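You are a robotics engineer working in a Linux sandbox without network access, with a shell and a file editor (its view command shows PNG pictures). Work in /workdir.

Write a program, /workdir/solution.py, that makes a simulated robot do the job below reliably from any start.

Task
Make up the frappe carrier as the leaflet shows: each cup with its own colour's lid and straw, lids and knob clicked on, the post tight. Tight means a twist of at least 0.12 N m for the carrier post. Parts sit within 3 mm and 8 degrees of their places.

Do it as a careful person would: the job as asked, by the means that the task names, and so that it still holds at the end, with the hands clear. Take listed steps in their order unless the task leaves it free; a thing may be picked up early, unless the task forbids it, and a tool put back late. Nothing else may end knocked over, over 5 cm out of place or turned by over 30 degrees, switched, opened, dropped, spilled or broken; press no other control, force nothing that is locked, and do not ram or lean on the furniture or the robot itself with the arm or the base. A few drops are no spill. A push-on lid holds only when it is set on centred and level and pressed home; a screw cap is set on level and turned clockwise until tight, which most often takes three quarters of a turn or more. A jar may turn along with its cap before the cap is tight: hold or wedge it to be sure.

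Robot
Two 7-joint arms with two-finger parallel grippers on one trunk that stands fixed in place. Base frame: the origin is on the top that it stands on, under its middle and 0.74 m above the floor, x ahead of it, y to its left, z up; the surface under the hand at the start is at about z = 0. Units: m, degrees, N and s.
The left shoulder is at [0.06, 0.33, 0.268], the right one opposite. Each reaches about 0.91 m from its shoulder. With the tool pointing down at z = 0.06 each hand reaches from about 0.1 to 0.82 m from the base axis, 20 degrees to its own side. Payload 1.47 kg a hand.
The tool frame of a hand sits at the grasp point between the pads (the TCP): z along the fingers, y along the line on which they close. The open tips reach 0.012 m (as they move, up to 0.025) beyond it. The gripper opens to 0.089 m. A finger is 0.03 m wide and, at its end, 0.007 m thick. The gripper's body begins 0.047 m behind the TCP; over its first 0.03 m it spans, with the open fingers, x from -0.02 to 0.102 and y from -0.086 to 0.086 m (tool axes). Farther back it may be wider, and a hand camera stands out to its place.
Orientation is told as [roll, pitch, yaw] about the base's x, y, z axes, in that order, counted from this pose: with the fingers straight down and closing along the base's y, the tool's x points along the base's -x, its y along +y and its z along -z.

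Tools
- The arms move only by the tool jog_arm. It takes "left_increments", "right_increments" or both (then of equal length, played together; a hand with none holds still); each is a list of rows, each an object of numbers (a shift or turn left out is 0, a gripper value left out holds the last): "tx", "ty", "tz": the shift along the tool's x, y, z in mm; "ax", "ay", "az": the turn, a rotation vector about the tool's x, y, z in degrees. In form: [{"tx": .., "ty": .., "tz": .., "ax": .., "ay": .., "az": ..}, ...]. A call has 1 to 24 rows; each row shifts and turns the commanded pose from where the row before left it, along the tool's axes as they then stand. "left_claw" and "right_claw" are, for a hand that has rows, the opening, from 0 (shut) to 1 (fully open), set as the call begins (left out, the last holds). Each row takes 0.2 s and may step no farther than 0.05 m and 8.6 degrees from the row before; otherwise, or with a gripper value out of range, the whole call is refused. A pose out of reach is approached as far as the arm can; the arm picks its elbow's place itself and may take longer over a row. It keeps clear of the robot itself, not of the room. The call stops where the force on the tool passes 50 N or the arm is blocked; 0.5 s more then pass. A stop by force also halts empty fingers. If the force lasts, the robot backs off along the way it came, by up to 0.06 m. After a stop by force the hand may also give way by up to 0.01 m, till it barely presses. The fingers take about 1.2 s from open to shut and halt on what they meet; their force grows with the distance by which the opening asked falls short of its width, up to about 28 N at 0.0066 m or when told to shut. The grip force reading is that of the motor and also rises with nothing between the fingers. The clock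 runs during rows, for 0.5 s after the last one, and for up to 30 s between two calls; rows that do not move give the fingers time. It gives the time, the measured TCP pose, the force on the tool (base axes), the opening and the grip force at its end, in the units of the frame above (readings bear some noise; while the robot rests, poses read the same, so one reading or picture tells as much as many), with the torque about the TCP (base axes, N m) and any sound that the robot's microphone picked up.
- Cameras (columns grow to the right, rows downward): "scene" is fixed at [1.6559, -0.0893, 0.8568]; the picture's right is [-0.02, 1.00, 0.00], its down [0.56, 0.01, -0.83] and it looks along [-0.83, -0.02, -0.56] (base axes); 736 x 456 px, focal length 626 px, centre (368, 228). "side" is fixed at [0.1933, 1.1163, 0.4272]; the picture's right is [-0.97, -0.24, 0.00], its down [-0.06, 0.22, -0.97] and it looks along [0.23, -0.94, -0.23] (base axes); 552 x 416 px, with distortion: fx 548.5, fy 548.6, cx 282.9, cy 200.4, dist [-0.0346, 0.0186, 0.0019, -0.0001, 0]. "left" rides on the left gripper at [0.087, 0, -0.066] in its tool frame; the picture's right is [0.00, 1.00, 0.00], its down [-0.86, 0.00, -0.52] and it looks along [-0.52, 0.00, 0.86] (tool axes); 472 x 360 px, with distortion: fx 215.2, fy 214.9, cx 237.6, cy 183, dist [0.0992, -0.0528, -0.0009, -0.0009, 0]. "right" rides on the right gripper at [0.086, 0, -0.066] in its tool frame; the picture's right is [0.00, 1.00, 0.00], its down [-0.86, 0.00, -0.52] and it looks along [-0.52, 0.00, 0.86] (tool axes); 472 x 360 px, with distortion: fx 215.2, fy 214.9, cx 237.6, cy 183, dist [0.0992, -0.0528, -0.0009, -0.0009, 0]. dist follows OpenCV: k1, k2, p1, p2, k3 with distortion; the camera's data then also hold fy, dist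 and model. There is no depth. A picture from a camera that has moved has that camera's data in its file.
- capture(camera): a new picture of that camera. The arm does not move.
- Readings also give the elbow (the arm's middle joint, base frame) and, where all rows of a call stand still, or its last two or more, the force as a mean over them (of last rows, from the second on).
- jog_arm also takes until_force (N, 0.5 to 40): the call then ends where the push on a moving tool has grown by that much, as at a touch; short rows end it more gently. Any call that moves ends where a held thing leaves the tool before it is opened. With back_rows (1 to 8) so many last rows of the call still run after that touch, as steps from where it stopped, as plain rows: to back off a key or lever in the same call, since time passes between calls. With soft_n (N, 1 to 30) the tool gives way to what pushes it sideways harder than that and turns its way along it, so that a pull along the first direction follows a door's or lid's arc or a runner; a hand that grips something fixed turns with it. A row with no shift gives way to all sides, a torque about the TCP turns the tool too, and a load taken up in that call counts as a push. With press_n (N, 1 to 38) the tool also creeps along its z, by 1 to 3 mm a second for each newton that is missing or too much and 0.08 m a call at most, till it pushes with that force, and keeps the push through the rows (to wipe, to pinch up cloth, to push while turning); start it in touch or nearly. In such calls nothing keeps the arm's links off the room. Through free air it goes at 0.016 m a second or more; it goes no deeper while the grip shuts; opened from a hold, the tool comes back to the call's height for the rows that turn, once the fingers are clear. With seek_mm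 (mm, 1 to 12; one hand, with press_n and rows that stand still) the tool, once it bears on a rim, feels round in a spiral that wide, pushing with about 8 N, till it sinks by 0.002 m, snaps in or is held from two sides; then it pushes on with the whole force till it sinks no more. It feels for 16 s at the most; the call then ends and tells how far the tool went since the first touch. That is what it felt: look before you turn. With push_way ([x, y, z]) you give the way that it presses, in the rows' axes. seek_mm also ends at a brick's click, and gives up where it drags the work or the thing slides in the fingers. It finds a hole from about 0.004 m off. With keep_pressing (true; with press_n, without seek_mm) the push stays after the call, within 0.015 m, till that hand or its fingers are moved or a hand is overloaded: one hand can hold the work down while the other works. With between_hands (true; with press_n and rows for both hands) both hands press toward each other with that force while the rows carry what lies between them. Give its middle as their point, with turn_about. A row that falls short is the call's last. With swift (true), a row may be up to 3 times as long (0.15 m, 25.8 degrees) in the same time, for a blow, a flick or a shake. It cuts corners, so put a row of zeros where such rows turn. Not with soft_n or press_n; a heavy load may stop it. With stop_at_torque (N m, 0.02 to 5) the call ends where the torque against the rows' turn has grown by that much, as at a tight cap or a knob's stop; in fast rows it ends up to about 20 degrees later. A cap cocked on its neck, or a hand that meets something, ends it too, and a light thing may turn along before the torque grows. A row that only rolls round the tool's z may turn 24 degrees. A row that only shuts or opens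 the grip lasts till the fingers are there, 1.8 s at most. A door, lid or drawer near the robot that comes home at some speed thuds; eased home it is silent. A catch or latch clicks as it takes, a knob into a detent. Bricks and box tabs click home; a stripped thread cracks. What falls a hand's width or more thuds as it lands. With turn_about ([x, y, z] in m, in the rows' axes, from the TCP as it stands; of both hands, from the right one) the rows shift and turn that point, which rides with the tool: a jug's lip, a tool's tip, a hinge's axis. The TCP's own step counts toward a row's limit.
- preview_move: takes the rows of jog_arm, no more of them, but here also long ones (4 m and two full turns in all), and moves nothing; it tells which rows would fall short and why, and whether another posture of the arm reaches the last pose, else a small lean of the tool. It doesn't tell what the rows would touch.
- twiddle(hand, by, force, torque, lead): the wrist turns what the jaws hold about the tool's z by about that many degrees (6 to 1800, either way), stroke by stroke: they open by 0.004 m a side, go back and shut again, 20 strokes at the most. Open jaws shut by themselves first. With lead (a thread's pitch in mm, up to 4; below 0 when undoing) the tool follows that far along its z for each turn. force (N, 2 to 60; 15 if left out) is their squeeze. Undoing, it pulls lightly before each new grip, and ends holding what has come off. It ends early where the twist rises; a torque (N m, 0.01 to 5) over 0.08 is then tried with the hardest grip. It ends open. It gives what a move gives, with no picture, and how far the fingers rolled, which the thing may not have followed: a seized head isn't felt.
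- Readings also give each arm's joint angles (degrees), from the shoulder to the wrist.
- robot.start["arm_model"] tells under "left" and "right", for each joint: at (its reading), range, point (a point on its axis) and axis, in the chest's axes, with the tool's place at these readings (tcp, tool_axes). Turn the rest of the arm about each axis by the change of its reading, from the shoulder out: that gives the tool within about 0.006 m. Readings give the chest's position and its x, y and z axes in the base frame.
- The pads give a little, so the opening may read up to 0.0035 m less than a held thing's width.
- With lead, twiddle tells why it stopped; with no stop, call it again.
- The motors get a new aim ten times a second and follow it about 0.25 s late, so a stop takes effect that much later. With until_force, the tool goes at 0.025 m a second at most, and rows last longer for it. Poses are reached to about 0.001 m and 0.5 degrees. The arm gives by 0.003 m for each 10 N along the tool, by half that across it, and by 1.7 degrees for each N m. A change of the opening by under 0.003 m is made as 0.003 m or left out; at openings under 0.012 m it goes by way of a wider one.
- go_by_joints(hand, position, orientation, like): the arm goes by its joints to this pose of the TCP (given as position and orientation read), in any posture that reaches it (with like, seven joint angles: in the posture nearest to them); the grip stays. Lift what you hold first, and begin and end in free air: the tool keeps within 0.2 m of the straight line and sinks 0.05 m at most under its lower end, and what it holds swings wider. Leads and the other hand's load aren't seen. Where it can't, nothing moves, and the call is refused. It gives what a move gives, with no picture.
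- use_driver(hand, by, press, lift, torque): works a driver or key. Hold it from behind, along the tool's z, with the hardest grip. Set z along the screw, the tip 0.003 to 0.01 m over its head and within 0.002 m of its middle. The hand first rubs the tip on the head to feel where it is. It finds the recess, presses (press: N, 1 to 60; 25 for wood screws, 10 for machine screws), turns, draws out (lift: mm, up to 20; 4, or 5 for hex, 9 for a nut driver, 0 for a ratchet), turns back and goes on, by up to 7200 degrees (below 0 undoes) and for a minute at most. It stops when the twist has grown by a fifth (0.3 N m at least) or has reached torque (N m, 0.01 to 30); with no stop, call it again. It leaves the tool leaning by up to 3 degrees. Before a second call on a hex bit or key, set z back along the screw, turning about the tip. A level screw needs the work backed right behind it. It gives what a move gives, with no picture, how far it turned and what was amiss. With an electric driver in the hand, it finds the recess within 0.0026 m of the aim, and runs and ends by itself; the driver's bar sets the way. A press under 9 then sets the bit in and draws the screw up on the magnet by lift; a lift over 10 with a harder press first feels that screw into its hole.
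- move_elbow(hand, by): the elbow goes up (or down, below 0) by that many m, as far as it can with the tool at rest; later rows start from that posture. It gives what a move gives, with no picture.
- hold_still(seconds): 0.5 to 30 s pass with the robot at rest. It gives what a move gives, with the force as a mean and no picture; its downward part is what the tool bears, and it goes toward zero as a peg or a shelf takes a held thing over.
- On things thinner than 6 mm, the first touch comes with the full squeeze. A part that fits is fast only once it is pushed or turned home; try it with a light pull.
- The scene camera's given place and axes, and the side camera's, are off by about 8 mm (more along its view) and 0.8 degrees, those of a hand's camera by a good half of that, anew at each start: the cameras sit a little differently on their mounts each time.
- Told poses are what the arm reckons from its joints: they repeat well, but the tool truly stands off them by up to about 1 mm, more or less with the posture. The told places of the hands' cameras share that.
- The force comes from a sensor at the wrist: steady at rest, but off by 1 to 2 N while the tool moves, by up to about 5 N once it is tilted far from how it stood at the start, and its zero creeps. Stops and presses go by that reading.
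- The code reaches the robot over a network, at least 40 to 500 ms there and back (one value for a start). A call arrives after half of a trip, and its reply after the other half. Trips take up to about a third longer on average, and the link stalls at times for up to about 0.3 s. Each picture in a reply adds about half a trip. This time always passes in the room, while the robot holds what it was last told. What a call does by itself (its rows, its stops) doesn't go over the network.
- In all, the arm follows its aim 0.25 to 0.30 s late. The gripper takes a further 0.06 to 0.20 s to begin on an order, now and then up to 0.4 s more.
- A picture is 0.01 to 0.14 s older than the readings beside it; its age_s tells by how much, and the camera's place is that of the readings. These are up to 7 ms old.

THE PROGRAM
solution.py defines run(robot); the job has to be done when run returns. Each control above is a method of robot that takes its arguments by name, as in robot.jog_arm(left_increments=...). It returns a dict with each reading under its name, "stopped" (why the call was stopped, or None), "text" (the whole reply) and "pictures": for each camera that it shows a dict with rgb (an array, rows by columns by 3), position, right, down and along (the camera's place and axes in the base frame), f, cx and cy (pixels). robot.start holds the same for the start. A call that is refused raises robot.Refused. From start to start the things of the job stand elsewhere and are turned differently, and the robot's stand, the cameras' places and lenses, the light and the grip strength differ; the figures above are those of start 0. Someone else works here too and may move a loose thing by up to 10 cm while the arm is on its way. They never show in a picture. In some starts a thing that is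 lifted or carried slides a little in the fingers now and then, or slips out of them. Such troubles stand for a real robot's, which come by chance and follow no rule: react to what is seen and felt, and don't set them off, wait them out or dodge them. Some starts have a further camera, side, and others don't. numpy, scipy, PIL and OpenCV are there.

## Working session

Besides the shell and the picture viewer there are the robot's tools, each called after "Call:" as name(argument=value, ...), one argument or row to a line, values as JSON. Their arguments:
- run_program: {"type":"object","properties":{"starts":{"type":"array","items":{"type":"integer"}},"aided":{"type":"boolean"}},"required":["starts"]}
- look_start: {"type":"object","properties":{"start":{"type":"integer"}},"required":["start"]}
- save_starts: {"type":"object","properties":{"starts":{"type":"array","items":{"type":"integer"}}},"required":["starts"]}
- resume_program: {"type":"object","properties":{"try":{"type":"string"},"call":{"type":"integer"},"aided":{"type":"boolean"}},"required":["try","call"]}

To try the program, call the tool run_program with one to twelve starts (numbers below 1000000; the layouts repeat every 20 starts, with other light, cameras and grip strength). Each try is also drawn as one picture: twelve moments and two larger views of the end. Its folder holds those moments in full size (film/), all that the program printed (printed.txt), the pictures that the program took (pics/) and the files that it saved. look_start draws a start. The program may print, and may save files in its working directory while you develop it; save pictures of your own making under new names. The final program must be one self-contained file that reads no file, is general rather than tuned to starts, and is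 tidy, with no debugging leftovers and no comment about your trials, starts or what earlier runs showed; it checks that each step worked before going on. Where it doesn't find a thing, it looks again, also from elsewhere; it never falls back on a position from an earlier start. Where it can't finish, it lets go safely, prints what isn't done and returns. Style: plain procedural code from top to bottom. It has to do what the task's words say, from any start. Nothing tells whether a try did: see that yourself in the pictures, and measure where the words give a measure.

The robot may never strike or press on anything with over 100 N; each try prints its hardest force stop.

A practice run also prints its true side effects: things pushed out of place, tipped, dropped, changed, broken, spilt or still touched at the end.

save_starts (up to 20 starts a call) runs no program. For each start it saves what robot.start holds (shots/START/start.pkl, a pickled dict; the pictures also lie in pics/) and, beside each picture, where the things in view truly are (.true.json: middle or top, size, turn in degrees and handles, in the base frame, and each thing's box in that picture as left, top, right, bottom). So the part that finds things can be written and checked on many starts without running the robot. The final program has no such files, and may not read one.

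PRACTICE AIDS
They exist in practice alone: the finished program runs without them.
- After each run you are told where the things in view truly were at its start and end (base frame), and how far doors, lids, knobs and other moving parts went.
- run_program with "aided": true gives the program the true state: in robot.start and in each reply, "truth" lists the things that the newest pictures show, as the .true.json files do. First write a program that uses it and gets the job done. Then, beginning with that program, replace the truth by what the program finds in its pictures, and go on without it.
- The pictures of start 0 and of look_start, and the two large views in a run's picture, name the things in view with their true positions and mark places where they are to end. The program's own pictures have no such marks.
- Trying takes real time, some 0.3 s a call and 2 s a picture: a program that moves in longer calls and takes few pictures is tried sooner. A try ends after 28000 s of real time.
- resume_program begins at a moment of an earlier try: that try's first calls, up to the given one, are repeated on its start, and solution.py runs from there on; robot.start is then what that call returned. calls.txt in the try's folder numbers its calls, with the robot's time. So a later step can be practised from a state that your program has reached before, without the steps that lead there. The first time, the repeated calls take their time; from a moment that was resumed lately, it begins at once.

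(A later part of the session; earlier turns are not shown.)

```bash
cd /workdir; cat src/c_arm.py src/d_look.py
```

```text
# ---------------------------------------------------------------- the arm and the room round it

def call(control, **arguments):
    try:
        state['reply'] = getattr(state['robot'], control)(**arguments)
    except state['robot'].Refused as refusal:
        raise RuntimeError(f'{control} was refused: {refusal}')
    state['clicked'] |= any(sound in str(state['reply'].get('heard')) for sound in ('click', 'snap'))
    return state['reply']


def reading(name):
    return np.array(state['reply'][f"{state['hand']}_{name}"], float)


def tool_pose():
    return reading('position'), Rotation.from_euler('xyz', reading('orientation'), degrees=True).as_matrix() * [-1, 1, -1]


def shoulder(hand=None):
    start = state['robot'].start
    return np.add(start['chest position'], start['arm_model'][hand or state['hand']]['point'][0])


def chain(joints):
    """For rows of joint angles: the tool's places and axes, and a point and the direction of each joint's axis."""
    model = state['robot'].start['arm_model'][state['hand']]
    turn = np.tile(np.eye(3), (len(joints), 1, 1))
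    shift = np.tile(state['robot'].start['chest position'], (len(joints), 1))
    points, axes = [], []
    for i, (point, axis) in enumerate(zip(np.array(model['point']), unit(np.array(model['axis'])))):
        points.append(turn @ point + shift)
        axes.append(turn @ axis)
        turn = turn @ turned(np.radians(joints[:, i:i + 1] - model['at'][i]) * axis)
        shift = points[-1] - turn @ point
    return turn @ model['tcp'] + shift, turn @ np.transpose(model['tool_axes']), np.stack(points, 1), np.stack(axes, 1)


def postures(places, turns):
    """Joint angles with the elbow up for these tool poses, which of them are within easy reach, and the joints' places."""
    model = state['robot'].start['arm_model'][state['hand']]
    low, high = np.transpose(model['range'])
    joints = np.tile([0.0, 0, 0, 90, 0, 90, 0], (len(places), 1))
    wrist = places - 0.2 * turns[:, :, 2] - shoulder()
    joints[:, 0] = np.degrees(np.arctan2(wrist[:, 1], wrist[:, 0])) * model['axis'][0][2]
    _, now, _, axes = chain(joints)
    rest_of_turn = Rotation.from_matrix(turns @ now.transpose(0, 2, 1)).as_quat()
    joints[:, 6] = 2 * np.degrees(np.arctan2(np.sum(rest_of_turn[:, :3] * axes[:, 6], 1), rest_of_turn[:, 3]))
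    free = [0, 1, 3, 4, 5, 6]
    for _ in range(20):
        place, now, points, axes = chain(joints)
        error = np.hstack([places - place, 0.3 * Rotation.from_matrix(turns @ now.transpose(0, 2, 1)).as_rotvec()])
        slopes = np.concatenate([np.cross(axes, place[:, None] - points), 0.3 * axes], 2)[:, free]
        step = np.linalg.solve(slopes @ slopes.transpose(0, 2, 1) + 1e-4 * np.eye(6), slopes @ error[:, :, None])[:, :, 0]
        joints[:, free] += np.degrees(step / np.maximum(1, np.abs(step).max(1, keepdims=True) / 0.4))
        joints[:, 6] = (joints[:, 6] + 180) % 360 - 180
        joints[:, :6] = np.clip(joints[:, :6], low[:6] + 5, high[:6] - 5)
    easy = (np.linalg.norm(error, axis=1) < 0.001) & (np.abs(joints[:, 6]) < 145) & (joints[:, 5] > 14)
    return joints, easy & (np.linalg.norm(points[:, 5] - shoulder(), axis=1) < 0.638), points


def box_points(boxes, spacing):
    points = []
    for a, b in np.array(boxes):
        grid = np.stack(np.meshgrid(*[np.linspace(i, j, int(abs(j - i) / spacing) + 2) for i, j in zip(a, b)]), -1).reshape(-1, 3)
        points.append(grid[np.any(np.isclose(grid, a) | np.isclose(grid, b), 1)])
    return np.concatenate(points).astype(np.float32)


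@functools.lru_cache(None)
def hand_points(gap):
    """Points on the finger tips, and on the rest of the hand, in tool axes."""
    fingers = finger_boxes(gap)
    return box_points(fingers[:4], 0.007), box_points([*fingers[4:], *HAND], 0.014)


def obstacles(skip=None):
    """Maps of the height of all that is known, widened by 2, 8, 20 and 48 mm."""
    other_arm = (*shoulder(OTHER[state['hand']])[:2], 0.1, 0.9)
    heights, maps = height_map(skip, state['fixtures'] + [other_arm], 0.006), {}
    kernels = [cv2.getStructuringElement(shape, (3, 3)) for shape in (cv2.MORPH_RECT, cv2.MORPH_CROSS, cv2.MORPH_CROSS)]
    for n in range(24):
        heights = cv2.dilate(heights, kernels[n % 3])
        if 2 * n + 2 in (2, 8, 20, 48):
            maps[2 * n + 2] = heights
    return maps


def headroom(heights, points):
    """For each row of points, by how much the lowest one clears the height map."""
    return (points[..., 2] - height_at(heights, points)).min(1)


def carried(points, places, turns):
    """Points in tool axes, for each of these tool poses."""
    return places[:, None].astype(np.float32) + points @ turns.transpose(0, 2, 1).astype(np.float32)


def arm_headroom(maps, joints):
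    """By how much the upper arm, the forearm and the wrist clear the things under them."""
    links = [joints[:, a] + (joints[:, b] - joints[:, a]) * share for a, b in ((1, 3), (3, 5), (5, 6)) for share in (0.25, 0.5, 0.75, 1)]
    return headroom(maps[48], np.stack(links, 1)) - 0.05


def pose_costs(places, turns, gap, maps):
    """How awkward it is to come down on these tool poses: infinite where the hand would touch or the arm not reach."""
    tips, body = hand_points(round(float(gap), 3))
    costs = (1 + turns[:, 2, 2]) * 1.5
    costs[turns[:, 2, 2] > 0.04] = np.inf
    for hand, place, turn in state['barred']:
        near = (np.linalg.norm((places - place) * [1, 1, 0.4], axis=1) < 0.04) & (np.sum(turns * turn, (1, 2)) > 2.7)
        costs[near & (hand == state['hand'])] = np.inf
    for points, least, margin, wider in ((tips, -0.001, 2, 8), (body, 0.005, 8, 20)):
        left = np.flatnonzero(np.isfinite(costs))
        for chunk in np.array_split(left, len(left) // 300 + 1) if len(left) else []:
            world = carried(points, places[chunk], turns[chunk])
            costs[chunk] += np.where(headroom(maps[margin], world) < least, np.inf, 0.5 * (headroom(maps[wider], world) < least))
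    left = np.flatnonzero(np.isfinite(costs))
    if len(left):
        joints, easy, points = postures(places[left], turns[left])
        easy &= (arm_headroom(maps, points) > 0) & (np.linalg.norm(points[:, 5] + 0.07 * UP - shoulder(), axis=1) < 0.642)
        strain = 0.3 * (joints[:, 6] / 145) ** 4 + 0.2 * (joints[:, 4] / 90) ** 2 + np.maximum(0, 35 - joints[:, 5]) / 60
        costs[left] += np.where(easy, strain, np.inf)
    return costs


def tool_poses(p, a, feet, axes):
    """For each way of holding a part (its foot and axis in tool axes), 24 tool poses round the part at p, a."""
    spokes = rings(np.array([[1.0, 0]]), a, 24)[0]
    part = np.stack([spokes, np.cross(a, spokes), np.broadcast_to(a, spokes.shape)], 2)
    radial = unit(np.cross([0, -1, 0], axes))
    turns = part @ np.stack([radial, np.cross(axes, radial), axes], 1)[:, None]
    return (p - (turns @ feet[:, None, :, None])[..., 0]).reshape(-1, 3), turns.reshape(-1, 3, 3)


def load():
    """The part in the hand, with its pose brought up to date; None if the hand is empty."""
    for thing in parts():
        if thing['held']:
            place, turn = tool_pose()
            thing['p'], thing['a'] = place + turn @ thing['held'][0], turn @ thing['held'][1]
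            return thing
    return None


def follow(poses, step=0.04, claw=None, **options):
    """Moves the tool through these poses in straight lines; tells why it was stopped, if it was."""
    rows, ends, (place, turn) = [], [], tool_pose()
    for goal, goal_turn in poses:
        spin = Rotation.from_matrix(turn.T @ goal_turn).as_rotvec()
        count = int(max(np.linalg.norm(goal - place) / step, np.degrees(np.linalg.norm(spin)) / 8)) + 1
        for i in range(count):
            shift = (goal - place) / count @ turn @ turned(spin * i / count)
            rows.append(dict(zip(('tx', 'ty', 'tz', 'ax', 'ay', 'az'), np.r_[shift * 1000, np.degrees(spin) / count].tolist())))
            ends.append(place + (goal - place) * (i + 1) / count)
        place, turn = goal, goal_turn
    if claw is not None:
        options[state['hand'] + '_claw'] = float(np.clip(claw / FULL_GAP, 0, 1))
    for chunk in np.array_split(np.arange(len(rows)), (len(rows) - 1) // 24 + 1):
        stopped = call('jog_arm', **{state['hand'] + '_increments': [rows[i] for i in chunk]}, **options)['stopped']
        if load() and reading('finger_gap') < 0.4 * load()['width']:
            raise RuntimeError(f"the {load()['name']} slipped out of the fingers")
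        if stopped or np.linalg.norm(reading('position') - ends[chunk[-1]]) > 0.008:
            return stopped or 'it fell short'
    return None


def rise(height, **options):
    place, turn = tool_pose()
    return follow([(place + height * UP, turn)], **options)


def set_gap(gap):
    follow([tool_pose()], claw=gap)


def swing(turn, place):
    """A tool's orientation as its lean (a rotation vector) and its turn from the direction of the arm."""
    axis = np.cross(-UP, turn[:, 2])
    lean = unit(axis) * np.arctan2(np.linalg.norm(axis), -turn[2, 2])
    ahead, arm = turned(-lean) @ turn[:, 0], place - 0.2 * turn[:, 2] - shoulder()
    heading = np.arctan2(arm[1], arm[0])
    return np.r_[lean, heading + (np.arctan2(ahead[1], ahead[0]) - heading + np.pi) % (2 * np.pi) - np.pi]


def on_top(xy):
    """How far points lie inside the part of the table between the robot and the mat's far side."""
    corners = [shoulder('left'), shoulder('right'), *slab_corners('mat')] if things['mat']['p'] is not None else None
    if corners is None:
        return np.ones(xy.shape[:-1])
    hull = cv2.convexHull(np.float32(corners)[:, :2].copy())[:, 0]
    sides = unit(np.roll(hull, -1, 0) - hull)
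    return ((xy[..., None, 1] - hull[:, 1]) * sides[:, 0] - (xy[..., None, 0] - hull[:, 0]) * sides[:, 1]).min(-1)


def raise_elbow():
    """Brings the elbow back up to where the plans reckon with it."""
    elbow = postures(*(part[None] for part in tool_pose()))[2][0, 3]
    if np.linalg.norm(elbow - reading('elbow')) > 0.07 and elbow[2] > reading('elbow')[2] + 0.004:
        call('move_elbow', hand=state['hand'], by=float(elbow[2] - reading('elbow')[2]))


def route(goal, goal_turn, points, spacing):
    """Poses on the way to a goal that is low, short, within reach and over bare table, for the hand with these points."""
    (place, turn), maps = tool_pose(), obstacles()
    first, last = swing(turn, place), swing(goal_turn, goal)
    count = max(np.linalg.norm((goal - place)[:2]) / spacing, np.abs(last - first).max() / (4 * spacing), 6)
    share = np.linspace(0, 1, int(count) + 2)[:, None]
    angles = first + (last - first) * share
    turns = turned(angles[:, :3]) @ turned(angles[:, 3:] * UP) * [1, -1, -1]
    bulges = np.vstack([0 * UP] + [width * level(np.arange(8) * np.pi / 4) for width in (0.05, 0.11, 0.2)])
    paths = (place + (goal - place) * share + bulges[:, None] * np.sin(np.pi * share)) * [1, 1, 0]
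    costs = 0.25 * np.linalg.norm(np.diff(paths, axis=1), axis=2).sum(1)
    lower = np.minimum(maps[20], 0.3)  # What is higher than that has to be passed at its side.
    for i, path in enumerate(paths):
        world = carried(points, path, turns)
        needed = 0.012 - headroom(lower, world)
        needed[[0, -1]] = place[2], goal[2]
        needed = np.minimum(np.maximum.accumulate(needed), np.maximum.accumulate(needed[::-1])[::-1])
        path[:, 2] = np.max([needed, np.r_[needed[1:], 0], np.r_[0, needed[:-1]]], 0)
        costs[i] += path[:, 2].mean() + (np.inf if height_at(maps[2], world[1:]).max() > 0.5 else 0)
    _, easy, joints = postures(paths.reshape(-1, 3), np.tile(turns, (len(paths), 1, 1)))
    costs += 3 * (~easy | (arm_headroom(maps, joints) < 0)).reshape(len(paths), -1).mean(1)
    if load():
        costs += np.mean(3 * np.clip(0.12 - on_top(paths), 0, 1) + 0.25 * (height_at(maps[20], paths) > 0.012), 1)
    return list(zip(paths[np.argmin(costs)], turns)) if np.isfinite(costs.min()) else None


def travel(goal, goal_turn, claw=None):
    """Goes up, across and down to a pose."""
    (place, turn), held = tool_pose(), load()
    points = np.vstack(hand_points(round(float(reading('finger_gap')), 3)) + (hand_points(round(claw, 3)) if claw else ()))
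    if held:
        part = slices(held).reshape(-1, 3)
        sag = np.clip(part[:, 2].max() - place[2] + finger_reach(held['width']), 0, 0.03)  # It may slide down by so much.
        points = np.vstack([points, (part - sag * UP - place) @ turn]).astype(np.float32)
    spacing, stopped = 0.02 if held else 0.03, 'there is no clear way'
    poses = route(goal, goal_turn, points, spacing)
    if poses:
        stopped = poses[0][0][2] > place[2] + 0.004 and rise(poses[0][0][2] - place[2], step=spacing)
        stopped = stopped or follow([*poses[1:], (poses[-1][0], goal_turn), (goal, goal_turn)], step=1.25 * spacing, claw=claw)
    if stopped:
        state['barred'].append((state['hand'], goal, goal_turn))
    expect(stopped)
    raise_elbow()


def expect(stopped):
    if stopped:
        raise RuntimeError(f'the arm was stopped: {stopped}')


def go_by_joints(place, turn):
    joints = postures(place[None], turn[None])[0][0]
    angles = Rotation.from_matrix(turn * [-1, 1, -1]).as_euler('xyz', degrees=True)
    expect(call('go_by_joints', hand=state['hand'], position=place.tolist(), orientation=angles.tolist(), like=joints.tolist())['stopped'])


def upright_tool(heading):
    """The tool pointing down with its camera on this side."""
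    return turned(heading * UP) * [1, -1, -1]


def ready_pose():
    side = np.sign(shoulder()[1])
    return shoulder() * [1, 1, 0] + [0.25, -0.1 * side, 0.42], upright_tool(-0.4 * side)


def go_ready():
    """Takes the empty hand up to where it is clear of everything, and untwists the arm there."""
    travel(*ready_pose())
    go_by_joints(*ready_pose())


def park():
    """Takes the hand out to its own side and back."""
    heading = 2.2 * np.sign(shoulder()[1])
    go_by_joints(shoulder() * [1, 1, 0] + 0.4 * level(heading) + 0.42 * UP, upright_tool(heading))


# ---------------------------------------------------------------- looking

FLAT_PLAY = (0.02, 0.02, 1e-5, 1e-5, 1e-5, 0.1)


def look(name=None):
    name = name or state['hand']
    picture = state['robot'].capture(camera=name)['pictures'][name]
    view = make_view(name, picture, tool_pose() if name == state['hand'] else None, reading('finger_gap'))
    state['count'] = view['number'] = state['count'] + 1
    if load():
        view['load'] = slices(load())
    elif name == state['hand']:
        state['views'] = state['views'][-13:] + [view]
    return view


def views_of(thing):
    """The pictures taken since the thing last moved."""
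    return [view for view in state['views'] if view['number'] > thing['moved']]


def camera_seat():
    """The place of the hand's camera and the way that it looks, in tool axes."""
    start, hand = state['robot'].start, state['hand']
    turn = Rotation.from_euler('xyz', start[hand + '_orientation'], degrees=True).as_matrix() * [-1, 1, -1]
< truncated lines 309-319 >
...from as different a side as it can from those of the earlier pictures."""
    (eye, along), maps = camera_seat(), obstacles()
    leans = np.radians([-30, -15, 0, 15, 0, 15])
    feet = eye + along * distance * np.array([1, 1, 1, 1, 1.3, 1.3])[:, None]
    places, turns = tool_poses(point, UP, feet, -np.column_stack([np.sin(leans), 0 * leans, np.cos(leans)]))
    places[:, 2] = np.maximum(places[:, 2], lowest)
    costs = pose_costs(places - 0.02 * UP, turns, FULL_GAP, {margin: maps[max(margin, 20)] for margin in maps})
    sights = places + turns @ eye - point
    costs += 0.5 * np.linalg.norm(places - reading('position'), axis=1) + 3 * np.linalg.norm(sights, axis=1) + 2 * (unit(sights)[:, 2] < 0.7)
    costs += 0.7 * (headroom(maps[2], point + sights[:, None] * np.linspace(0.06 / distance, 1, 40)[:, None]) < 0)
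    for view in earlier:
        costs += 2 * np.exp(-np.sum((unit(sights) - unit(view['eye'] - point)) ** 2, 1) / 0.25)
    if not np.isfinite(costs.min()):
        raise RuntimeError('there is no place to look from')
    try:
        travel(places[np.argmin(costs)], turns[np.argmin(costs)], FULL_GAP)
    except RuntimeError:
        if not tries:
            raise
        return look_at(point, distance, earlier, lowest, tries - 1)
    return look()


def look_from_sides(point, distance, count=3, lowest=0.0):
    """Up to so many pictures of a point, each from another side."""
    views = []
    try:
        while len(views) < count:
            views.append(look_at(point, distance, views, lowest))
    except RuntimeError as trouble:
        print(f'Only {len(views)} of {count} pictures were taken: {trouble}')
    return views


def table_spots(step, margin):
    """Spots on the mat, between it and the robot, and within a margin round that."""
    spots = spots_round(things['mat']['p'], 0.8, step)
    spots = spots[(on_top(spots) > -margin) | (inside('mat', spots) > -0.13) & (on_top(spots) > -2 * margin)]
    for x, y, radius, _ in STAND + [(*shoulder(hand)[:2], 0.06, 0) for hand in OTHER]:
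        spots = spots[np.linalg.norm(spots - [x, y], axis=1) > radius + 0.015]
    return spots


def adopt(thing, found, views):
    """Takes over a pose that a search gave, and sharpens it."""
    thing['score'], thing['p'], thing['a'] = found
    fit(thing, views, (0.004, 0.004, 0.001) + (0.1 if tilt(thing['a']) > 1 else 1e-4,) * 3, pivot=middle(thing))
    straws = [things[colour + ' straw'] for colour in COLOURS]
    if thing['kind'] == 'straw' and all(s['p'] is not None and tilt(s['a']) < 10 and not s['placed'] for s in straws):
        feet = np.array([straw['p'] for straw in straws]) * [1, 1, 0]
        if np.abs(feet - feet.mean(0)).max() < 0.07:
            things['rack'].update(p=feet.mean(0), a=np.linalg.svd(feet - feet.mean(0))[2][0])


def find_carrier():
    """Finds the carrier from afar, then from close by, and with it how the cameras sit."""
    carrier = things['carrier']
    for attempt in range(4):
        scene = look('scene')
        score, p, a = search(carrier, [scene], np.tile(spots_round(np.array([0.45, 0.0]), 0.5, 0.01), (12, 1)))
        far = p if score > 0.4 else np.array([0.45, 0.25 * (attempt - 1.5), 0])
        views = [look_at(far, 0.4, lowest=0.36)]
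        score, p, a = search(carrier, views, np.tile(spots_round(far, 0.08 if score > 0.4 else 0.35, 0.008), (30, 1)))
        if score > 0.55:
            carrier['p'], carrier['a'] = p, a
            state['mount']['scene'][:3] = np.clip((p - far) @ scene['axes'], -0.04, 0.04)
            return scene, views
    raise RuntimeError('the carrier is nowhere to be seen')


def find_flat(name, views, spots, axes):
    thing = things[name]
    tries = [search(thing, views, spots, axes=axes())]
    while max(found[0] for found in tries) < 0.45 and len(tries) < 4:
        tries.append(search(thing, views, spots, axes=axes()))
    thing['score'], thing['p'], thing['a'] = max(tries, key=lambda found: found[0])
    fit(thing, views, FLAT_PLAY, (6, 4, 3, 2))


def calibrate(views):
    """Finds how the hand's camera sits on its mount, from four pictures of the carrier."""
    carrier = things['carrier']
    while len(views) < 4:
        views.append(look_at(carrier['p'], 0.3, views, lowest=0.23))
    fit(carrier, views, FLAT_PLAY, (10, 8, 6, 4, 3, 2, 2, 1.5), mount=True)
    if match(carrier, views)[0] < 0.6:
        raise RuntimeError('the pictures of the carrier do not agree')
    balance(views)


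def survey():
    """Finds the carrier, the mat, the leaflet and all the parts."""
    scene, views = find_carrier()
    carrier, mat = things['carrier'], things['mat']
    fit(carrier, [scene], (1e-5,) * 6, (6, 4, 3, 2), mount=True)
    find_flat('mat', [scene] + views, spots_round(carrier['p'], 0.1, 0.003), lambda: carrier['a'])
    balance([scene])
    spots = np.tile(spots_round(carrier['p'], 0.6, 0.015), (8, 1))
    away = np.arctan2(*(spots - carrier['p'][:2]).T[::-1])
    find_flat('leaflet', [scene] + views, spots, lambda: level(away - np.pi / 2 + random.uniform(-1.1, 1.1, len(spots))))
    calibrate(views)
    look_round()
    for name in ('mat', 'leaflet'):
        fit(things[name], state['views'], FLAT_PLAY, (8, 6, 4, 3, 2))
    balance(state['views'])
    loose = [thing for thing in things.values() if thing['kind'] in SHAPES]
    spots = table_spots(0.004, 0.04)
    for thing in loose:
        found = search(thing, state['views'], spots[inside('mat', spots) > -0.03])
        if found[0] > 0.38:
            adopt(thing, found, state['views'])
    for thing in loose:
        if thing['p'] is None or match(thing, state['views'])[0] < 0.6:
            found = find(thing, state['views'], spots)
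            if found[0] > 0.38:
                adopt(thing, found, state['views'])
    if things['post']['p'] is not None:  # The pin that it stands on stays there.
        state['fixtures'].append((*things['post']['p'][:2], 0.006, 0.022))
    pots = [thing for thing in parts() if thing['kind'] == 'pot']
    wells = min(itertools.permutations(POT_WELLS), key=lambda wells: sum(
        np.linalg.norm(pot['p'] - on_carrier(*well, 0)) for pot, well in zip(pots, wells)))
    for pot, well in zip(pots + [thing for thing in loose if thing['kind'] == 'pot' and thing['p'] is None], wells):
        pot['well'] = well


def look_round(count=3):
    """Takes pictures of both ends of the mat."""
    mat = things['mat']
    for end in sorted((mat['p'] + 0.28 * mat['a'], mat['p'] - 0.28 * mat['a']), key=lambda end: end[1]):
        look_from_sides(end, 0.34, count, 0.23)


def turn_right_way(thing, views, last):
    """A post or straw that lies looks much the same from both ends; in doubt, it fell away from where its foot was."""
    shifts = np.arange(-0.014, 0.0145, 0.001)[:, None] * thing['a']
    feet = thing['p'] + np.vstack([shifts, shifts + (0.075 + size(thing)[1] / 2) * thing['a']])
    axes = np.repeat([thing['a'], -thing['a']], len(shifts), 0)
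    scores = rate(thing, feet, axes, views, [cover(view, thing) for view in views], 300)[0]
    nearer = np.repeat([1, -1], len(shifts)) * np.sign((middle(thing) - last)[:2] @ thing['a'][:2])
    best = np.argmax(scores + nearer * (0.1 if thing['kind'] == 'straw' else 0.004))
    thing['p'], thing['a'] = feet[best], axes[best]


def doubtful(thing, least):
    """Whether a part needs a closer look: it matches poorly, leans or stands on an edge, and hasn't had one yet."""
    rim = thing['p'] + 0.5 * SHAPES[thing['kind']][1, 0] * level(np.arange(8) * np.pi / 4)
    uneven = np.ptp(height_at(relief(thing), rim[None])) > 0
    return thing['studied'] <= thing['moved'] and (thing['score'] < least or tilt(thing['a']) > 1 or uneven)


def study(thing):
    """Measures a part from close by and from three sides; tells whether it is there."""
    views = look_from_sides(middle(thing), 0.2)
    if not views:
        return False
    found = find(thing, views, spots_round(middle(thing), 0.03, 0.003), 1)
    adopt(thing, (0, thing['p'], thing['a']), views)
    thing['score'] = match(thing, views)[0]
    if found[0] > thing['score'] - 0.04:
        adopt(thing, found, views)
    if thing['kind'] in ('post', 'straw') and tilt(thing['a']) > 45:
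        turn_right_way(thing, views, thing.get('last', thing['p']))
    thing['studied'] = state['count']
    return thing['score'] > 0.45


def seek(thing):
    """Looks for a part that isn't where it was: first round its last place, then over the whole table."""
    near, thing['moved'], spots = thing['p'] is not None, state['count'], table_spots(0.004, 0.1)
    if near:
        thing['last'] = thing['p']
    for attempt in range(0 if near else 2, 4):
        thing['p'] = None
        if attempt == 0:
            look_from_sides(np.r_[thing['last'][:2], 0.03], 0.3, lowest=0.2)
        if attempt == 2:
            for point in (things['mat']['p'], (things['mat']['p'] + shoulder() * [1, 1, 0]) / 2):
                look_from_sides(point, 0.4, 1, 0.25)
            look_round(2)
        where = spots[np.linalg.norm(spots - thing['last'][:2], axis=1) < 0.2] if attempt < 2 else spots
        if not len(where) or not views_of(thing):
            continue
        review(views_of(thing))
        found = find(thing, views_of(thing), where, 1)
        if found[0] > (0.45, 0.38, 0.38, 0.3)[attempt]:
            adopt(thing, found, views_of(thing))
            if study(thing):
                return
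            spots = spots[np.linalg.norm(spots - middle(thing)[:2], axis=1) > 0.025]
    thing['p'] = None
    raise RuntimeError(f"the {thing['name']} is nowhere to be seen")


def review(views, target=None):
    """Follows other parts that these pictures show to have moved; one picture serves only for loose, standing ones."""
    several = len(views) > 1
    if several:
        measure_carrier(views)
    for thing in parts():
        near = any(np.linalg.norm(middle(thing) - view['eye']) < 0.45 for view in views)
        if near and thing is not target and (several or not thing['placed']):
            score, sight = match(thing, views)
            if sight > 0.7 and score < 0.22:
                found = find(thing, views, spots_round(thing['p'], 0.13, 0.003), 0.75 * several)
                if found[0] > 0.58 and np.linalg.norm(found[1] - thing['p']) > 0.008:
                    thing['moved'], thing['placed'] = views[0]['number'] - 1, False
                    adopt(thing, found, views)


def locate(thing):
    """Measures a loose part from the hand's pose above it; tells whether the hand is still in place to take it."""
    view, (p, a) = look(), (thing['p'], thing['a'])
    review([view], thing)
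    fit(thing, [view], (0.004, 0.004, 1e-4, 1e-4, 1e-4, 1e-4), (6, 4, 2))
    thing['score'] = match(thing, [view])[0]
    if thing['score'] > 0.4 and np.linalg.norm(thing['p'] - p) < 0.008:
        fit(thing, [view], (0.003, 0.003, 3e-4) + (0.01 if tilt(a) > 1 else 1e-4,) * 3, pivot=middle(thing))
        return not doubtful(thing, 0.62)
    thing['p'], thing['a'] = p, a
    found = search(thing, [view], spots_round(middle(thing), 0.13, 0.003))
    if found[0] > 0.55 and np.linalg.norm(found[1] - p) > 0.006:
        thing['moved'] = view['number'] - 1
        adopt(thing, found, [view])
    elif thing['faint'] and thing['studied'] > thing['moved']:
        return True
    else:  # It may just show badly from here.
        thing['faint'] = study(thing) and np.linalg.norm(thing['p'] - p) < 0.005
        if thing['score'] <= 0.45:
            seek(thing)
    return False


def ends_at(straw, view, hidden, feet, axes):
    """From 0 to 1, how plainly the straw's colour reaches just as far as these feet."""
    sight = unit(view['eye'] - feet)
    across = np.cross(np.cross(axes, sight), axes)
    step = 0.0028 * axes / np.maximum(np.linalg.norm(across, axis=1, keepdims=True), 0.2)
    pixels = project(view, (feet + size(straw)[0] * unit(across))[:, None] + step[:, None] * np.array([[1], [2], [-1], [-2]]))
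    own = has_paint(view, pixels, straw['colour'])
    return np.where(sample(hidden, pixels, 9).max(1) > feet[:, 2], 0.5, own[:, :2].mean(1) * (1 - own[:, 2:].mean(1)))


def measure_grip(thing, view, lifted=True):
    """Measures how the part sits between the fingers, allowing for a slide or a swivel; tells how well that fits."""
    place, turn = view['tool']
    pivot, hidden = place + turn[:, 2] * (finger_reach(thing['width']) - 0.008), cover(view, thing)
    across = unit(np.cross(turn[:, 1], UP))
    slides = np.array([0.003 * across, 0.008 * np.cross(turn[:, 1], across)])
    hangs = lifted and abs((middle(thing) - pivot) @ across) < 0.012  # Then its weight makes it slide rather than swivel.
    unlikely = (0.06, 0.03 if lifted else 0.06, 0.08 if hangs else 0.05)
    play = 0.2 if thing['kind'] != 'straw' else 0.05 if lifted else 0.002  # A straw's swivel shows only at its foot.
    slips = np.outer(np.maximum(0, np.arange(-6, 4.2 * lifted, 0.1)), [0, 1, 0])
    for spread, count in ((1, 3000), (0.35, 900), (0.12, 450)):
        noise = random.normal(size=(count, 3)) * spread * random.choice([0, 0.5, 1, 1.4], (count, 3))
        slips = np.vstack([slips, np.resize(slips, (count, 3)) + noise])
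        swivel = turned(play * slips[:, 2:] * turn[:, 1])
        feet, axes = pivot + swivel @ (thing['p'] - pivot) + slips[:, :2] @ slides, swivel @ thing['a']
        scores, sight = rate(thing, feet, axes, [view], [hidden], 120)
        if thing['kind'] == 'straw':
            scores *= 0.6 + 0.4 * ends_at(thing, view, hidden, feet, axes)
        best = np.argsort(np.abs(slips) ** 0.7 @ unlikely - scores * sight / (sight + 0.05))[:6]
        slips = slips[best]
    thing['p'], thing['a'] = feet[best[0]], axes[best[0]]
    fit(thing, [view], (0.001, 0.0005, 0.001, 0.01, play / 10, 0.01), axes=turn, pivot=pivot)
    thing['held'], view['load'] = ((thing['p'] - place) @ turn, thing['a'] @ turn), slices(thing)
    return match(thing, [view])[0]


def measure_carrier(views):
    """Brings the carrier's pose up to date, and with it that of the parts on it; False if the pictures deny it."""
    carrier = things['carrier']
    placed = [(thing, (thing['p'] - carrier['p']) @ frame(carrier)) for thing in parts() if thing['placed']]

    def take_along():
        for thing, local in placed:
            thing['p'] = on_carrier(*local)

    before = carrier['p'], carrier['a']
    fit(carrier, views, (0.002, 0.002, 1e-5, 1e-5, 1e-5, 0.01), (4, 2, 1.5))
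    take_along()
    score, sight = match(carrier, views)
    if score < 0.45 and sight > 0.1:
        spots = np.tile(spots_round(before[0], 0.12, 0.004), (4, 1))
        found = search(carrier, views, spots, axes=unit(before[1] + random.normal(size=(len(spots), 3)) * [0.2, 0.2, 0]))
        carrier['p'], carrier['a'] = found[1:] if found[0] > max(0.45, score + 0.1) else before
        take_along()
        fit(carrier, views, (0.002, 0.002, 1e-5, 1e-5, 1e-5, 0.01))
        take_along()
    return sight < 0.1 or match(carrier, views)[0] > 0.35
```

```bash
cd /workdir; head -c 29000 src/e_job.py
```

```text
# ---------------------------------------------------------------- taking and putting

def seat_of(thing):
    """The part that this one is set on; None if that is the carrier."""
    below = {'knob': 'post', 'lid': thing['colour'] + ' cup', 'straw': thing['colour'] + ' lid'}
    return things[below[thing['kind']]] if thing['kind'] in below else None


def goal(thing):
    """Where the part's foot belongs, and how far above that it begins to go in."""
    kind, below = thing['kind'], seat_of(thing)
    if kind == 'post':
        return on_carrier(0, 0, SLABS['carrier'][2]), 0.011
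    if kind == 'knob':
        return below['p'] + 0.15 * below['a'], 0.012
    if kind == 'lid':
        return below['p'] + (size(below)[1] - LID_OVERLAP) * below['a'], LID_OVERLAP
    if kind == 'straw':
        top = below['p'] + size(below)[1] * below['a']
        return np.r_[top[:2], WELL_FLOOR + FLOOR], top[2] - WELL_FLOOR - FLOOR
    well = thing['well'] if kind == 'pot' else {**CUP_WELLS, **TIN_WELLS}[thing['colour']]
    return on_carrier(*well, WELL_FLOOR), SLABS['carrier'][2] - WELL_FLOOR


@functools.lru_cache(None)
def holds(kind):
    """The ways to hold a part: its foot and axis in tool axes, its width, the opening, a cost, and whether it can go in so."""
    ways, (radii, heights) = [], SHAPES[kind][1:-1].T
    leans = [sign * lean for lean in (0, 10, 20, 30, 45, 60, 75, 90, 110, 120, 135, 150, 165, 180) for sign in (1, -1)][1:-1]
    for (rank, (height, width, depth)), lean in itertools.product(enumerate(GRIPS[kind]), leans):
        axis = -np.array([np.sin(np.radians(lean)), 0, np.cos(np.radians(lean))])
        fitting = rank < 2 and abs(lean) <= LEANS[kind]
        for aside in (0, 0.008, -0.008) if rank < 2 or abs(lean) > 90 else (0,):
            foot = [aside, 0, finger_reach(width) - depth] - height * axis
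            points = np.vstack(hand_points(width)) - foot
            along = points @ axis
            room = np.linalg.norm(points - along[:, None] * axis, axis=1) - np.interp(along - 0.001, heights, radii, -1, -1)
            cost = abs(lean) / 100 * fitting + 0.25 * rank + 0.3 * (aside != 0) + 3 * (kind == 'post' and (lean, aside) != (0, 0))
            if room.min() > -0.0015:
                ways += [(foot, axis, width, width + 0.014, cost, fitting), (foot, axis, width, width + 0.007, cost + 1, fitting)]
    return [np.array(column) for column in zip(*ways)]


def hold_costs(thing, p, a, maps, wanted=True):
    """For each way to hold the part at this pose: the cost of the best tool pose, and that pose."""
    feet, axes, _, gaps, _, _ = holds(thing['kind'])
    places, turns = tool_poses(p, a, feet, axes)
    costs = np.full(len(places), np.inf)
    for gap in np.unique(gaps[np.broadcast_to(wanted, len(gaps))]):
        chosen = np.repeat(wanted & (gaps == gap), 24)
        costs[chosen] = pose_costs(places[chosen], turns[chosen], gap, maps)
    best = np.arange(len(feet)) * 24 + costs.reshape(-1, 24).argmin(1)
    return costs[best], places[best], turns[best]


def free_spots(thing, maps):
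    """A few level, open spots within easy reach where the part can be set down, the best first."""
    spots = table_spots(0.02, 0)
    round_it = spots[:, None] + 0.05 * level(np.arange(8) * np.pi / 4)[:, :2]
    floor = height_at(height_map(thing), round_it)
    room = [headroom(maps[48], np.dstack([points, np.broadcast_to(0.009, points.shape[:2])])) > 0 for points in (spots[:, None], round_it)]
    costs = np.linalg.norm(spots - thing['p'][:2], axis=1) + 0.4 * ~room[1] + 4 * np.clip(0.12 - on_top(spots), 0, 1)
    for hand in {state['hand'], 'right'}:
        costs += 4 * np.clip(np.abs(np.linalg.norm(spots - shoulder(hand)[:2], axis=1) - 0.47) - 0.12, 0, 1)
    costs[~room[0] | (np.ptp(floor, axis=1) > 0)] = np.inf
    chosen = []
    while np.isfinite(costs.min()) and len(chosen) < 3:
        chosen.append(spots[np.argmin(costs)])
        costs[np.linalg.norm(spots - chosen[-1], axis=1) < 0.09] = np.inf
    return chosen


def leaning(degrees, headings):
    return np.cos(np.radians(degrees)) * UP + np.sin(np.radians(degrees)) * level(headings)


def resting_poses(thing, maps):
    """How the part can be left at the free spots: its foot and axis as it is let go, and the tilt that it settles at."""
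    spots, floor, stops = free_spots(thing, maps), relief(thing), []
    for (lean, settled, sink), spot in itertools.product(RELEASES[thing['kind']], spots):
        toward_arm = np.arctan2(*(shoulder()[:2] - spot)[::-1])
        axes = leaning(lean, toward_arm + np.radians([0, 60, -60, 120, -120, 180] if lean % 180 else [0]))
        flat = np.full_like(floor, height_at(floor, spot[None, None])[0, 0])
        feet, hemmed_in = (rest(thing, np.tile(spot, (len(axes), 1)), axes, heights) for heights in (flat, maps[20]))
        stops += [(feet[i] + sink * UP, axes[i], settled) for i in np.flatnonzero(hemmed_in[:, 2] < feet[:, 2] + 0.001)]
    return stops


def plan(thing):
    """How to take a part: the tool's pose, the part's width, the opening, and where to leave it if it can't go straight in.

    Only the right hand puts parts in; the left one just brings them nearer. None if there is no way.
    """
    maps, right = obstacles(thing), state['hand'] == 'right'
    _, _, widths, gaps, own, fitting = holds(thing['kind'])
    stops, remaining = [None] * len(own), {}
    for wanted in (gaps > widths + 0.01, True):
        onward = own + hold_costs(thing, goal(thing)[0], UP, maps, fitting & wanted & right)[0]
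        here, places, turns = hold_costs(thing, thing['p'], thing['a'], maps, wanted is True or np.isfinite(onward))
        if np.isfinite((here + onward).min()):
            break
    for stop in resting_poses(thing, maps) if np.isfinite(here.min()) and np.isinf((here + onward).min()) else []:
        costs = hold_costs(thing, *stop[:2], maps)[0]
        rest_of_way = remaining.get(stop[2], np.inf)
        if abs(tilt(stop[1]) - stop[2]) < 1:
            rest_of_way = (costs + onward).min() if right else 0
            remaining[stop[2]] = min(remaining.get(stop[2], np.inf), rest_of_way)
        for i in np.flatnonzero(own + costs + rest_of_way < onward):
            onward[i], stops[i] = own[i] + costs[i] + rest_of_way, stop
        if np.isfinite((here + onward).min()):
            break
    best = np.argmin(here + onward)
    return (places[best], turns[best], widths[best], gaps[best], stops[best]) if np.isfinite((here + onward)[best]) else None


def choose_hand(thing):
    """Changes over to the hand that can take the part, the right one if it can; returns that hand's plan."""
    working = state['hand']
    for hand in ('right', 'left') if np.linalg.norm((thing['p'] - shoulder('right'))[:2]) > 0.6 else ('right',):
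        state['hand'] = hand
        way = plan(thing)
        state['hand'] = working
        if way and hand != working:
            go_ready()
            park()
            state['hand'] = hand
            go_by_joints(*ready_pose())
            if not state['mount'][hand].any():
                calibrate([])
        if way:
            return way
    seek(thing)
    raise RuntimeError(f"there is no way to take the {thing['name']}")


def take(thing):
    """Grips a part and lifts it off; returns where it has to be set down first, if anywhere."""
    for _ in range(6):
        if thing['p'] is None or doubtful(thing, 0.5) and not study(thing):
            seek(thing)
        place, turn, thing['width'], thing['gap'], stop = choose_hand(thing)
        if abs(reading('joint angles')[2]) > 80:
            go_ready()
        travel(place + 0.06 * UP, turn, thing['gap'])
        before = thing['p'], thing['a']
        if locate(thing):
            break
    else:
        raise RuntimeError(f"the {thing['name']} can't be made out")
    twist = turned(np.cross(before[1], thing['a']))
    place, turn = thing['p'] + twist @ (place - before[0]), twist @ turn
    follow([(place + 0.055 * UP, turn)])
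    thing.update(moved=state['count'], placed=False, faint=False)
    follow([(place + 0.012 * UP, turn)], step=0.005, until_force=5)
    if reading('position')[2] < place[2] + 0.016:
        follow([(place, turn)], step=0.003, until_force=5)
    if reading('position')[2] > place[2] + 0.003:
        thing['score'] = 0
        raise RuntimeError(f"the fingers met something on their way to the {thing['name']}")
    set_gap(0)
    if not 0.5 * thing['width'] < reading('finger_gap') + 0.001 < thing['width'] + 0.005:
        thing['score'] = 0
        raise RuntimeError(f"the fingers did not close on the {thing['name']}")
    place, turn = tool_pose()
    foot, axis = (thing['p'] - place) @ turn, thing['a'] @ turn
    thing['held'] = foot * [1, 0, 1], unit(axis * [1, 0, 1])
    if measure_grip(thing, look(), lifted=False) < 0.3:
        let_go(thing)
        thing['score'] = 0
        raise RuntimeError(f"what the fingers held doesn't look like the {thing['name']}")
    if thing['kind'] in ('post', 'straw') and tilt(thing['a']) < 20:
        expect(rise(0.04, step=0.008))
    return stop


def aim(thing, p, a):
    """The tool's pose, nearest to its present one, that puts the held part's foot at p and its axis along a."""
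    turn = tool_pose()[1]
    axis = np.cross(turn @ thing['held'][1], a)
    turn = turned(unit(axis) * np.arcsin(min(1, np.linalg.norm(axis)))) @ turn
    return p - turn @ thing['held'][0], turn


def carry(thing, p, a, height):
    """Takes the held part to this height over a pose, with the hand turned so that it can come down; False if it can't."""
    places, turns = tool_poses(p, a, *(np.array([value]) for value in thing['held']))
    costs = pose_costs(places + 0.003 * UP, turns, thing['gap'], obstacles())
    costs += 0.05 * (1 - turns[:, :, 0] @ tool_pose()[1][:, 0])
    if np.isfinite(costs.min()):
        place, turn = places[np.argmin(costs)] + height * UP, turns[np.argmin(costs)]
        if np.linalg.norm(place - reading('position')) > 0.012 or np.trace(turn.T @ tool_pose()[1]) < 2.99:
            travel(place + 0.025 * UP, turn)
        if follow([(place, turn)], step=0.005, until_force=5):  # It hangs lower than was thought.
            expect(rise(0.012, step=0.004))
    return np.isfinite(costs.min())


def let_go(thing):
    """Opens the fingers and takes the hand up from the part."""
    load()
    thing['held'], thing['moved'] = None, state['count']
    set_gap(thing['gap'])
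    expect(rise(0.06, step=0.012))


def set_down(thing, stop=None):
    """Leaves the held part at a free spot."""
    for p, a, settled in itertools.chain([stop] if stop else [], resting_poses(thing, obstacles())):
        if carry(thing, p, a, 0.025):
            measure_grip(thing, look())
            follow([aim(thing, p + 0.012 * UP, a)], step=0.005, until_force=4)
            follow([aim(thing, p - 0.005 * UP, a)], step=0.0015, until_force=2.5)
            let_go(thing)
            axis = leaning(settled, np.arctan2(a[1], a[0]))
            thing.update(p=rest(thing, middle(thing)[None, :2], axis[None], relief(thing))[0], a=axis, last=p)
            return
    raise RuntimeError(f"there is no free spot for the {thing['name']}")


def line_up(thing):
    """Brings the held part right over its seat, going by pictures of both; False if the grip doesn't allow it."""
    clear = {'lid': 0.035, 'knob': 0.035, 'straw': 0.085}.get(thing['kind'], 0.014)
    for _ in range(5):
        p, depth = goal(thing)
        if tilt(-thing['held'][1]) > LEANS[thing['kind']] or not carry(thing, p, UP, depth + clear):
            return False
        if thing['kind'] == 'straw':  # Its foot would not show against the lid.
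            follow([aim(thing, thing['p'] + 0.018 * unit(sight_line(thing['p']) * [1, 1, 0]), UP)], step=0.006, until_force=4)
        view, expected = look(), thing['p']
        held = measure_grip(thing, view)
        if not measure_carrier([view]):
            return False
        if seat_of(thing):
            fit(seat_of(thing), [view], (0.0015, 0.0015, 1e-4, 1e-4, 1e-4, 1e-4))
        if held > 0.3 and np.linalg.norm(goal(thing)[0] - p) + np.linalg.norm(thing['p'] - expected) < 0.005 and tilt(thing['a']) < 4:
            return True
    return False


def feel_for_seat(thing):
    """Dips the held part where its seat most likely is, until it goes in; returns that place, or None.

    Each touch rules out the places near it, and on a chamfer its height tells how far off the seat is.
    """
    (p, depth), (play, chamfer), side = goal(thing), SEATS[thing['kind']], tool_pose()[1][:, 1]
    grid = np.mgrid[-0.008:0.008:65j, -0.008:0.008:65j].transpose(1, 2, 0)
    seats = p + grid @ [np.cross(side, UP), side]
    belief, levels, above = (1 + np.sum((grid / (0.0016, 0.0009)) ** 2, 2)) ** -2, [], depth
    for _ in range(14):
        fits = 0.02 + np.exp(-0.5 * len(levels) * np.var(levels, 0) / 0.0003 ** 2) if levels else 1
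        spot = seats.reshape(-1, 3)[np.argmax(cv2.GaussianBlur(belief * fits, (0, 0), play / 0.0004))]
        for height, step in ((0.008, 0.005), (0.003, 0.002)):
            follow([aim(thing, spot + (max(above, depth) + height) * UP, UP)], step=step, until_force=4)
        follow([aim(thing, spot + (depth - 0.008) * UP, UP)], step=0.0012, until_force=3)
        above = load()['p'][2] - p[2]
        if above < depth + (0.004 if thing['kind'] == 'lid' else -0.004):
            return spot
        if above > depth + 0.012:
            break
        if not chamfer and not levels:  # The foot lies nearer or farther on the line of sight than was thought.
            sight = sight_line(thing['p'])
            seats = seats + (above - depth) * sight * [1, 1, 0] / min(sight[2], -0.5)
        misses = np.linalg.norm((seats - thing['p'])[..., :2], axis=2)
        belief = belief * (1 - 0.98 * np.exp(-(misses / play) ** 4))
        levels.append(above - np.minimum(misses, play + chamfer) * (chamfer > 0))
    return None


def lower(thing):
    """Lets the held part down into its seat; tells whether it went all the way."""
    spot = feel_for_seat(thing)
    if spot is None or thing['p'][2] > spot[2] + 0.015 and follow([aim(thing, spot + 0.008 * UP, UP)], step=0.005, until_force=4):
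        return False
    follow([aim(thing, spot - 0.004 * UP, UP)], step=0.0012, until_force=3)
    return thing['kind'] == 'lid' or load()['p'][2] - spot[2] < 0.007


def press():
    """Pushes down, harder each time, until a click is heard; tells whether one was."""
    for force in (13, 20, 28, 36):
        if not state['clicked']:
            rise(-0.006 - 0.0006 * force, step=0.0012, until_force=force)
    rise(min(0.012, max(0, reading('contact_force')[2]) * 0.0003), step=0.003)
    return state['clicked']


def press_knob(knob):
    """Pushes the knob home with the shut fingers: it takes more than the pads can hold it against."""
    turn = upright_tool(swing(*tool_pose()[::-1])[3])
    touch = knob['p'] + (size(knob)[1] + finger_reach(0)) * UP
    expect(follow([(touch + 0.03 * UP, turn)], step=0.01, claw=0))
    set_gap(0)
    follow([(touch - 0.005 * UP, turn)], step=0.002, until_force=3)
    home = press()
    expect(rise(0.06, step=0.012, claw=knob['gap']))
    return home


def tighten(post):
    """Screws the held post down until the wrist feels it tight; the fingers end open."""
    load()
    post['held'] = None
    for turn in (1000, 120, 120, 120, 120, 120, 120):
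        if 'torque asked' in str(call('twiddle', hand=state['hand'], by=turn, lead=1.25, torque=0.17)['stopped']):
            return True
    return False


def measure_seat(thing, views):
    """Measures a part that was let go at its goal; tells how well it fits there."""
    measure_carrier(views[-1:])
    p = goal(thing)[0]
    thing['p'], thing['a'] = p, UP
    fit(thing, views, (0.003, 0.003, 0.001, 0.01, 0.01, 0.01), (4, 3, 2, 1.5))
    if np.linalg.norm(thing['p'] - p) > 0.004 or tilt(thing['a']) > 5 or thing['kind'] in ('post', 'knob'):
        thing['p'], thing['a'] = p, UP
    return match(thing, views)[0]


def sits(thing):
    """Looks whether a part stands in its place; where a picture leaves a doubt, from more sides."""
    views, thing['placed'] = [look()], True
    while measure_seat(thing, views) < PLAIN[thing['kind']]:
        if len(views) == 3:
            thing.update(score=match(thing, views)[0], placed=False)
            found = find(thing, views, spots_round(thing['p'], 0.12, 0.003), 1)
            elsewhere = np.linalg.norm(found[1] - thing['p']) > 0.012 or tilt(found[2]) > 10
            if elsewhere and found[0] > max(0.45, thing['score'] + 0.1):
                adopt(thing, found, views)
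                return False
            return thing['score'] > 0.6 * PLAIN[thing['kind']]
        views.append(look_at(middle(thing), 0.22, views))
    return True


def put_in(thing):
    """Puts the held part in its place and makes it fast; False if it has to be gripped anew first."""
    kind = thing['kind']
    for _ in range(3):
        if not line_up(thing):
            return False
        state['clicked'] = False
        if lower(thing) and (kind != 'lid' or press()):
            break
        print(f"The {thing['name']} did not go in; trying again.")
        expect(rise(goal(thing)[1] + 0.01, step=0.008))
    else:
        return False
    foot, axis = thing['held']
    in_line = tilt(-axis) < 4 and np.linalg.norm(np.cross(foot, axis)) < 0.004
    fast = kind == 'lid' or kind == 'post' and in_line and tighten(thing)
    let_go(thing)
    if fast or kind == 'knob' and press_knob(thing):
        thing['placed'] = True
        measure_seat(thing, [look()])
    elif kind not in ('post', 'knob'):
        thing['placed'] = sits(thing)
    return True


def recover():
    """After a mishap: frees the hand, keeping a part that it still holds, and looks for one that fell."""
    thing = load()
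    if not thing:
        set_gap(reading('finger_gap') + 0.012)
        rise(0.07, step=0.012)
    elif reading('finger_gap') > 0.4 * thing['width']:
        rise(0.04, step=0.01)
    else:
        thing['held'], thing['moved'] = None, state['count']
        over_seat = np.linalg.norm((thing['p'] - goal(thing)[0])[:2]) < 0.012
        rise(0.05, step=0.02, claw=thing['gap'])
        seated = over_seat and sits(thing)
        thing['placed'] = seated and thing['kind'] not in ('post', 'knob', 'lid')
        if not seated:
            seek(thing)


def give_up():
    """Leaves a part that the hand still holds at a free spot, or else on what is below it."""
    thing = load()
    try:
        if thing:
            set_down(thing)
    except TROUBLES:
        if load():
            rise(-reading('position')[2], step=0.005, until_force=3)
            let_go(thing)


def bring(thing):
    """Brings one part to its place, by way of free spots where the grip has to change."""
    mishap = False
    for _ in range(12):
        try:
            if mishap:
                mishap = False
                recover()
            elif thing['held']:
                if state['hand'] == 'left' or not put_in(thing):
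                    set_down(thing)
            else:
                stop = take(thing)
                if stop or not put_in(thing):
                    set_down(thing, stop)
        except TROUBLES as trouble:
            print(f"{thing['name']}: {trouble}")
            mishap = True
        if thing['placed']:
            return
    give_up()


def next_part():
    """The part whose turn it is: of the first kind that isn't done, the one tried least. None if all are in place."""
    waiting = [thing for kind in SHAPES for thing in things.values() if thing['kind'] == kind and not thing['placed']]
    return min((thing for thing in waiting if thing['kind'] == waiting[0]['kind']), key=lambda thing: thing['tries'], default=None)


def look_over():
    """Looks from three sides whether all that was put in is still in place."""
    review(look_from_sides(on_carrier(0, 0, 0.06), 0.3, lowest=0.25))


def run(robot):
    state.update(robot=robot, reply=robot.start, count=0, views=[], barred=[], fixtures=list(STAND), clicked=False,
                 mount={name: np.zeros(6) for name in ('left', 'right', 'scene')},
                 white={name: np.array([133.0, 122.0, 110.0]) for name in ('left', 'right', 'scene')})
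    list_things()
    try:
        for state['hand'] in ('right', 'left'):
            rise(max(0, 0.4 - reading('position')[2]))
        park()
        state['hand'] = 'right'
        go_by_joints(*ready_pose())
        survey()
        while next_part() and next_part()['tries'] < 3:
            thing = next_part()
            thing['tries'] += 1
            bring(thing)
            if not next_part():
                look_over()
        travel(*ready_pose())
    except TROUBLES as trouble:
        print(f'Stopping: {trouble}')
    missing = [thing['name'] for thing in things.values() if thing['kind'] in SHAPES and not thing['placed']]
    print('Not done: ' + ', '.join(missing) if missing else 'All parts are in place.')
```

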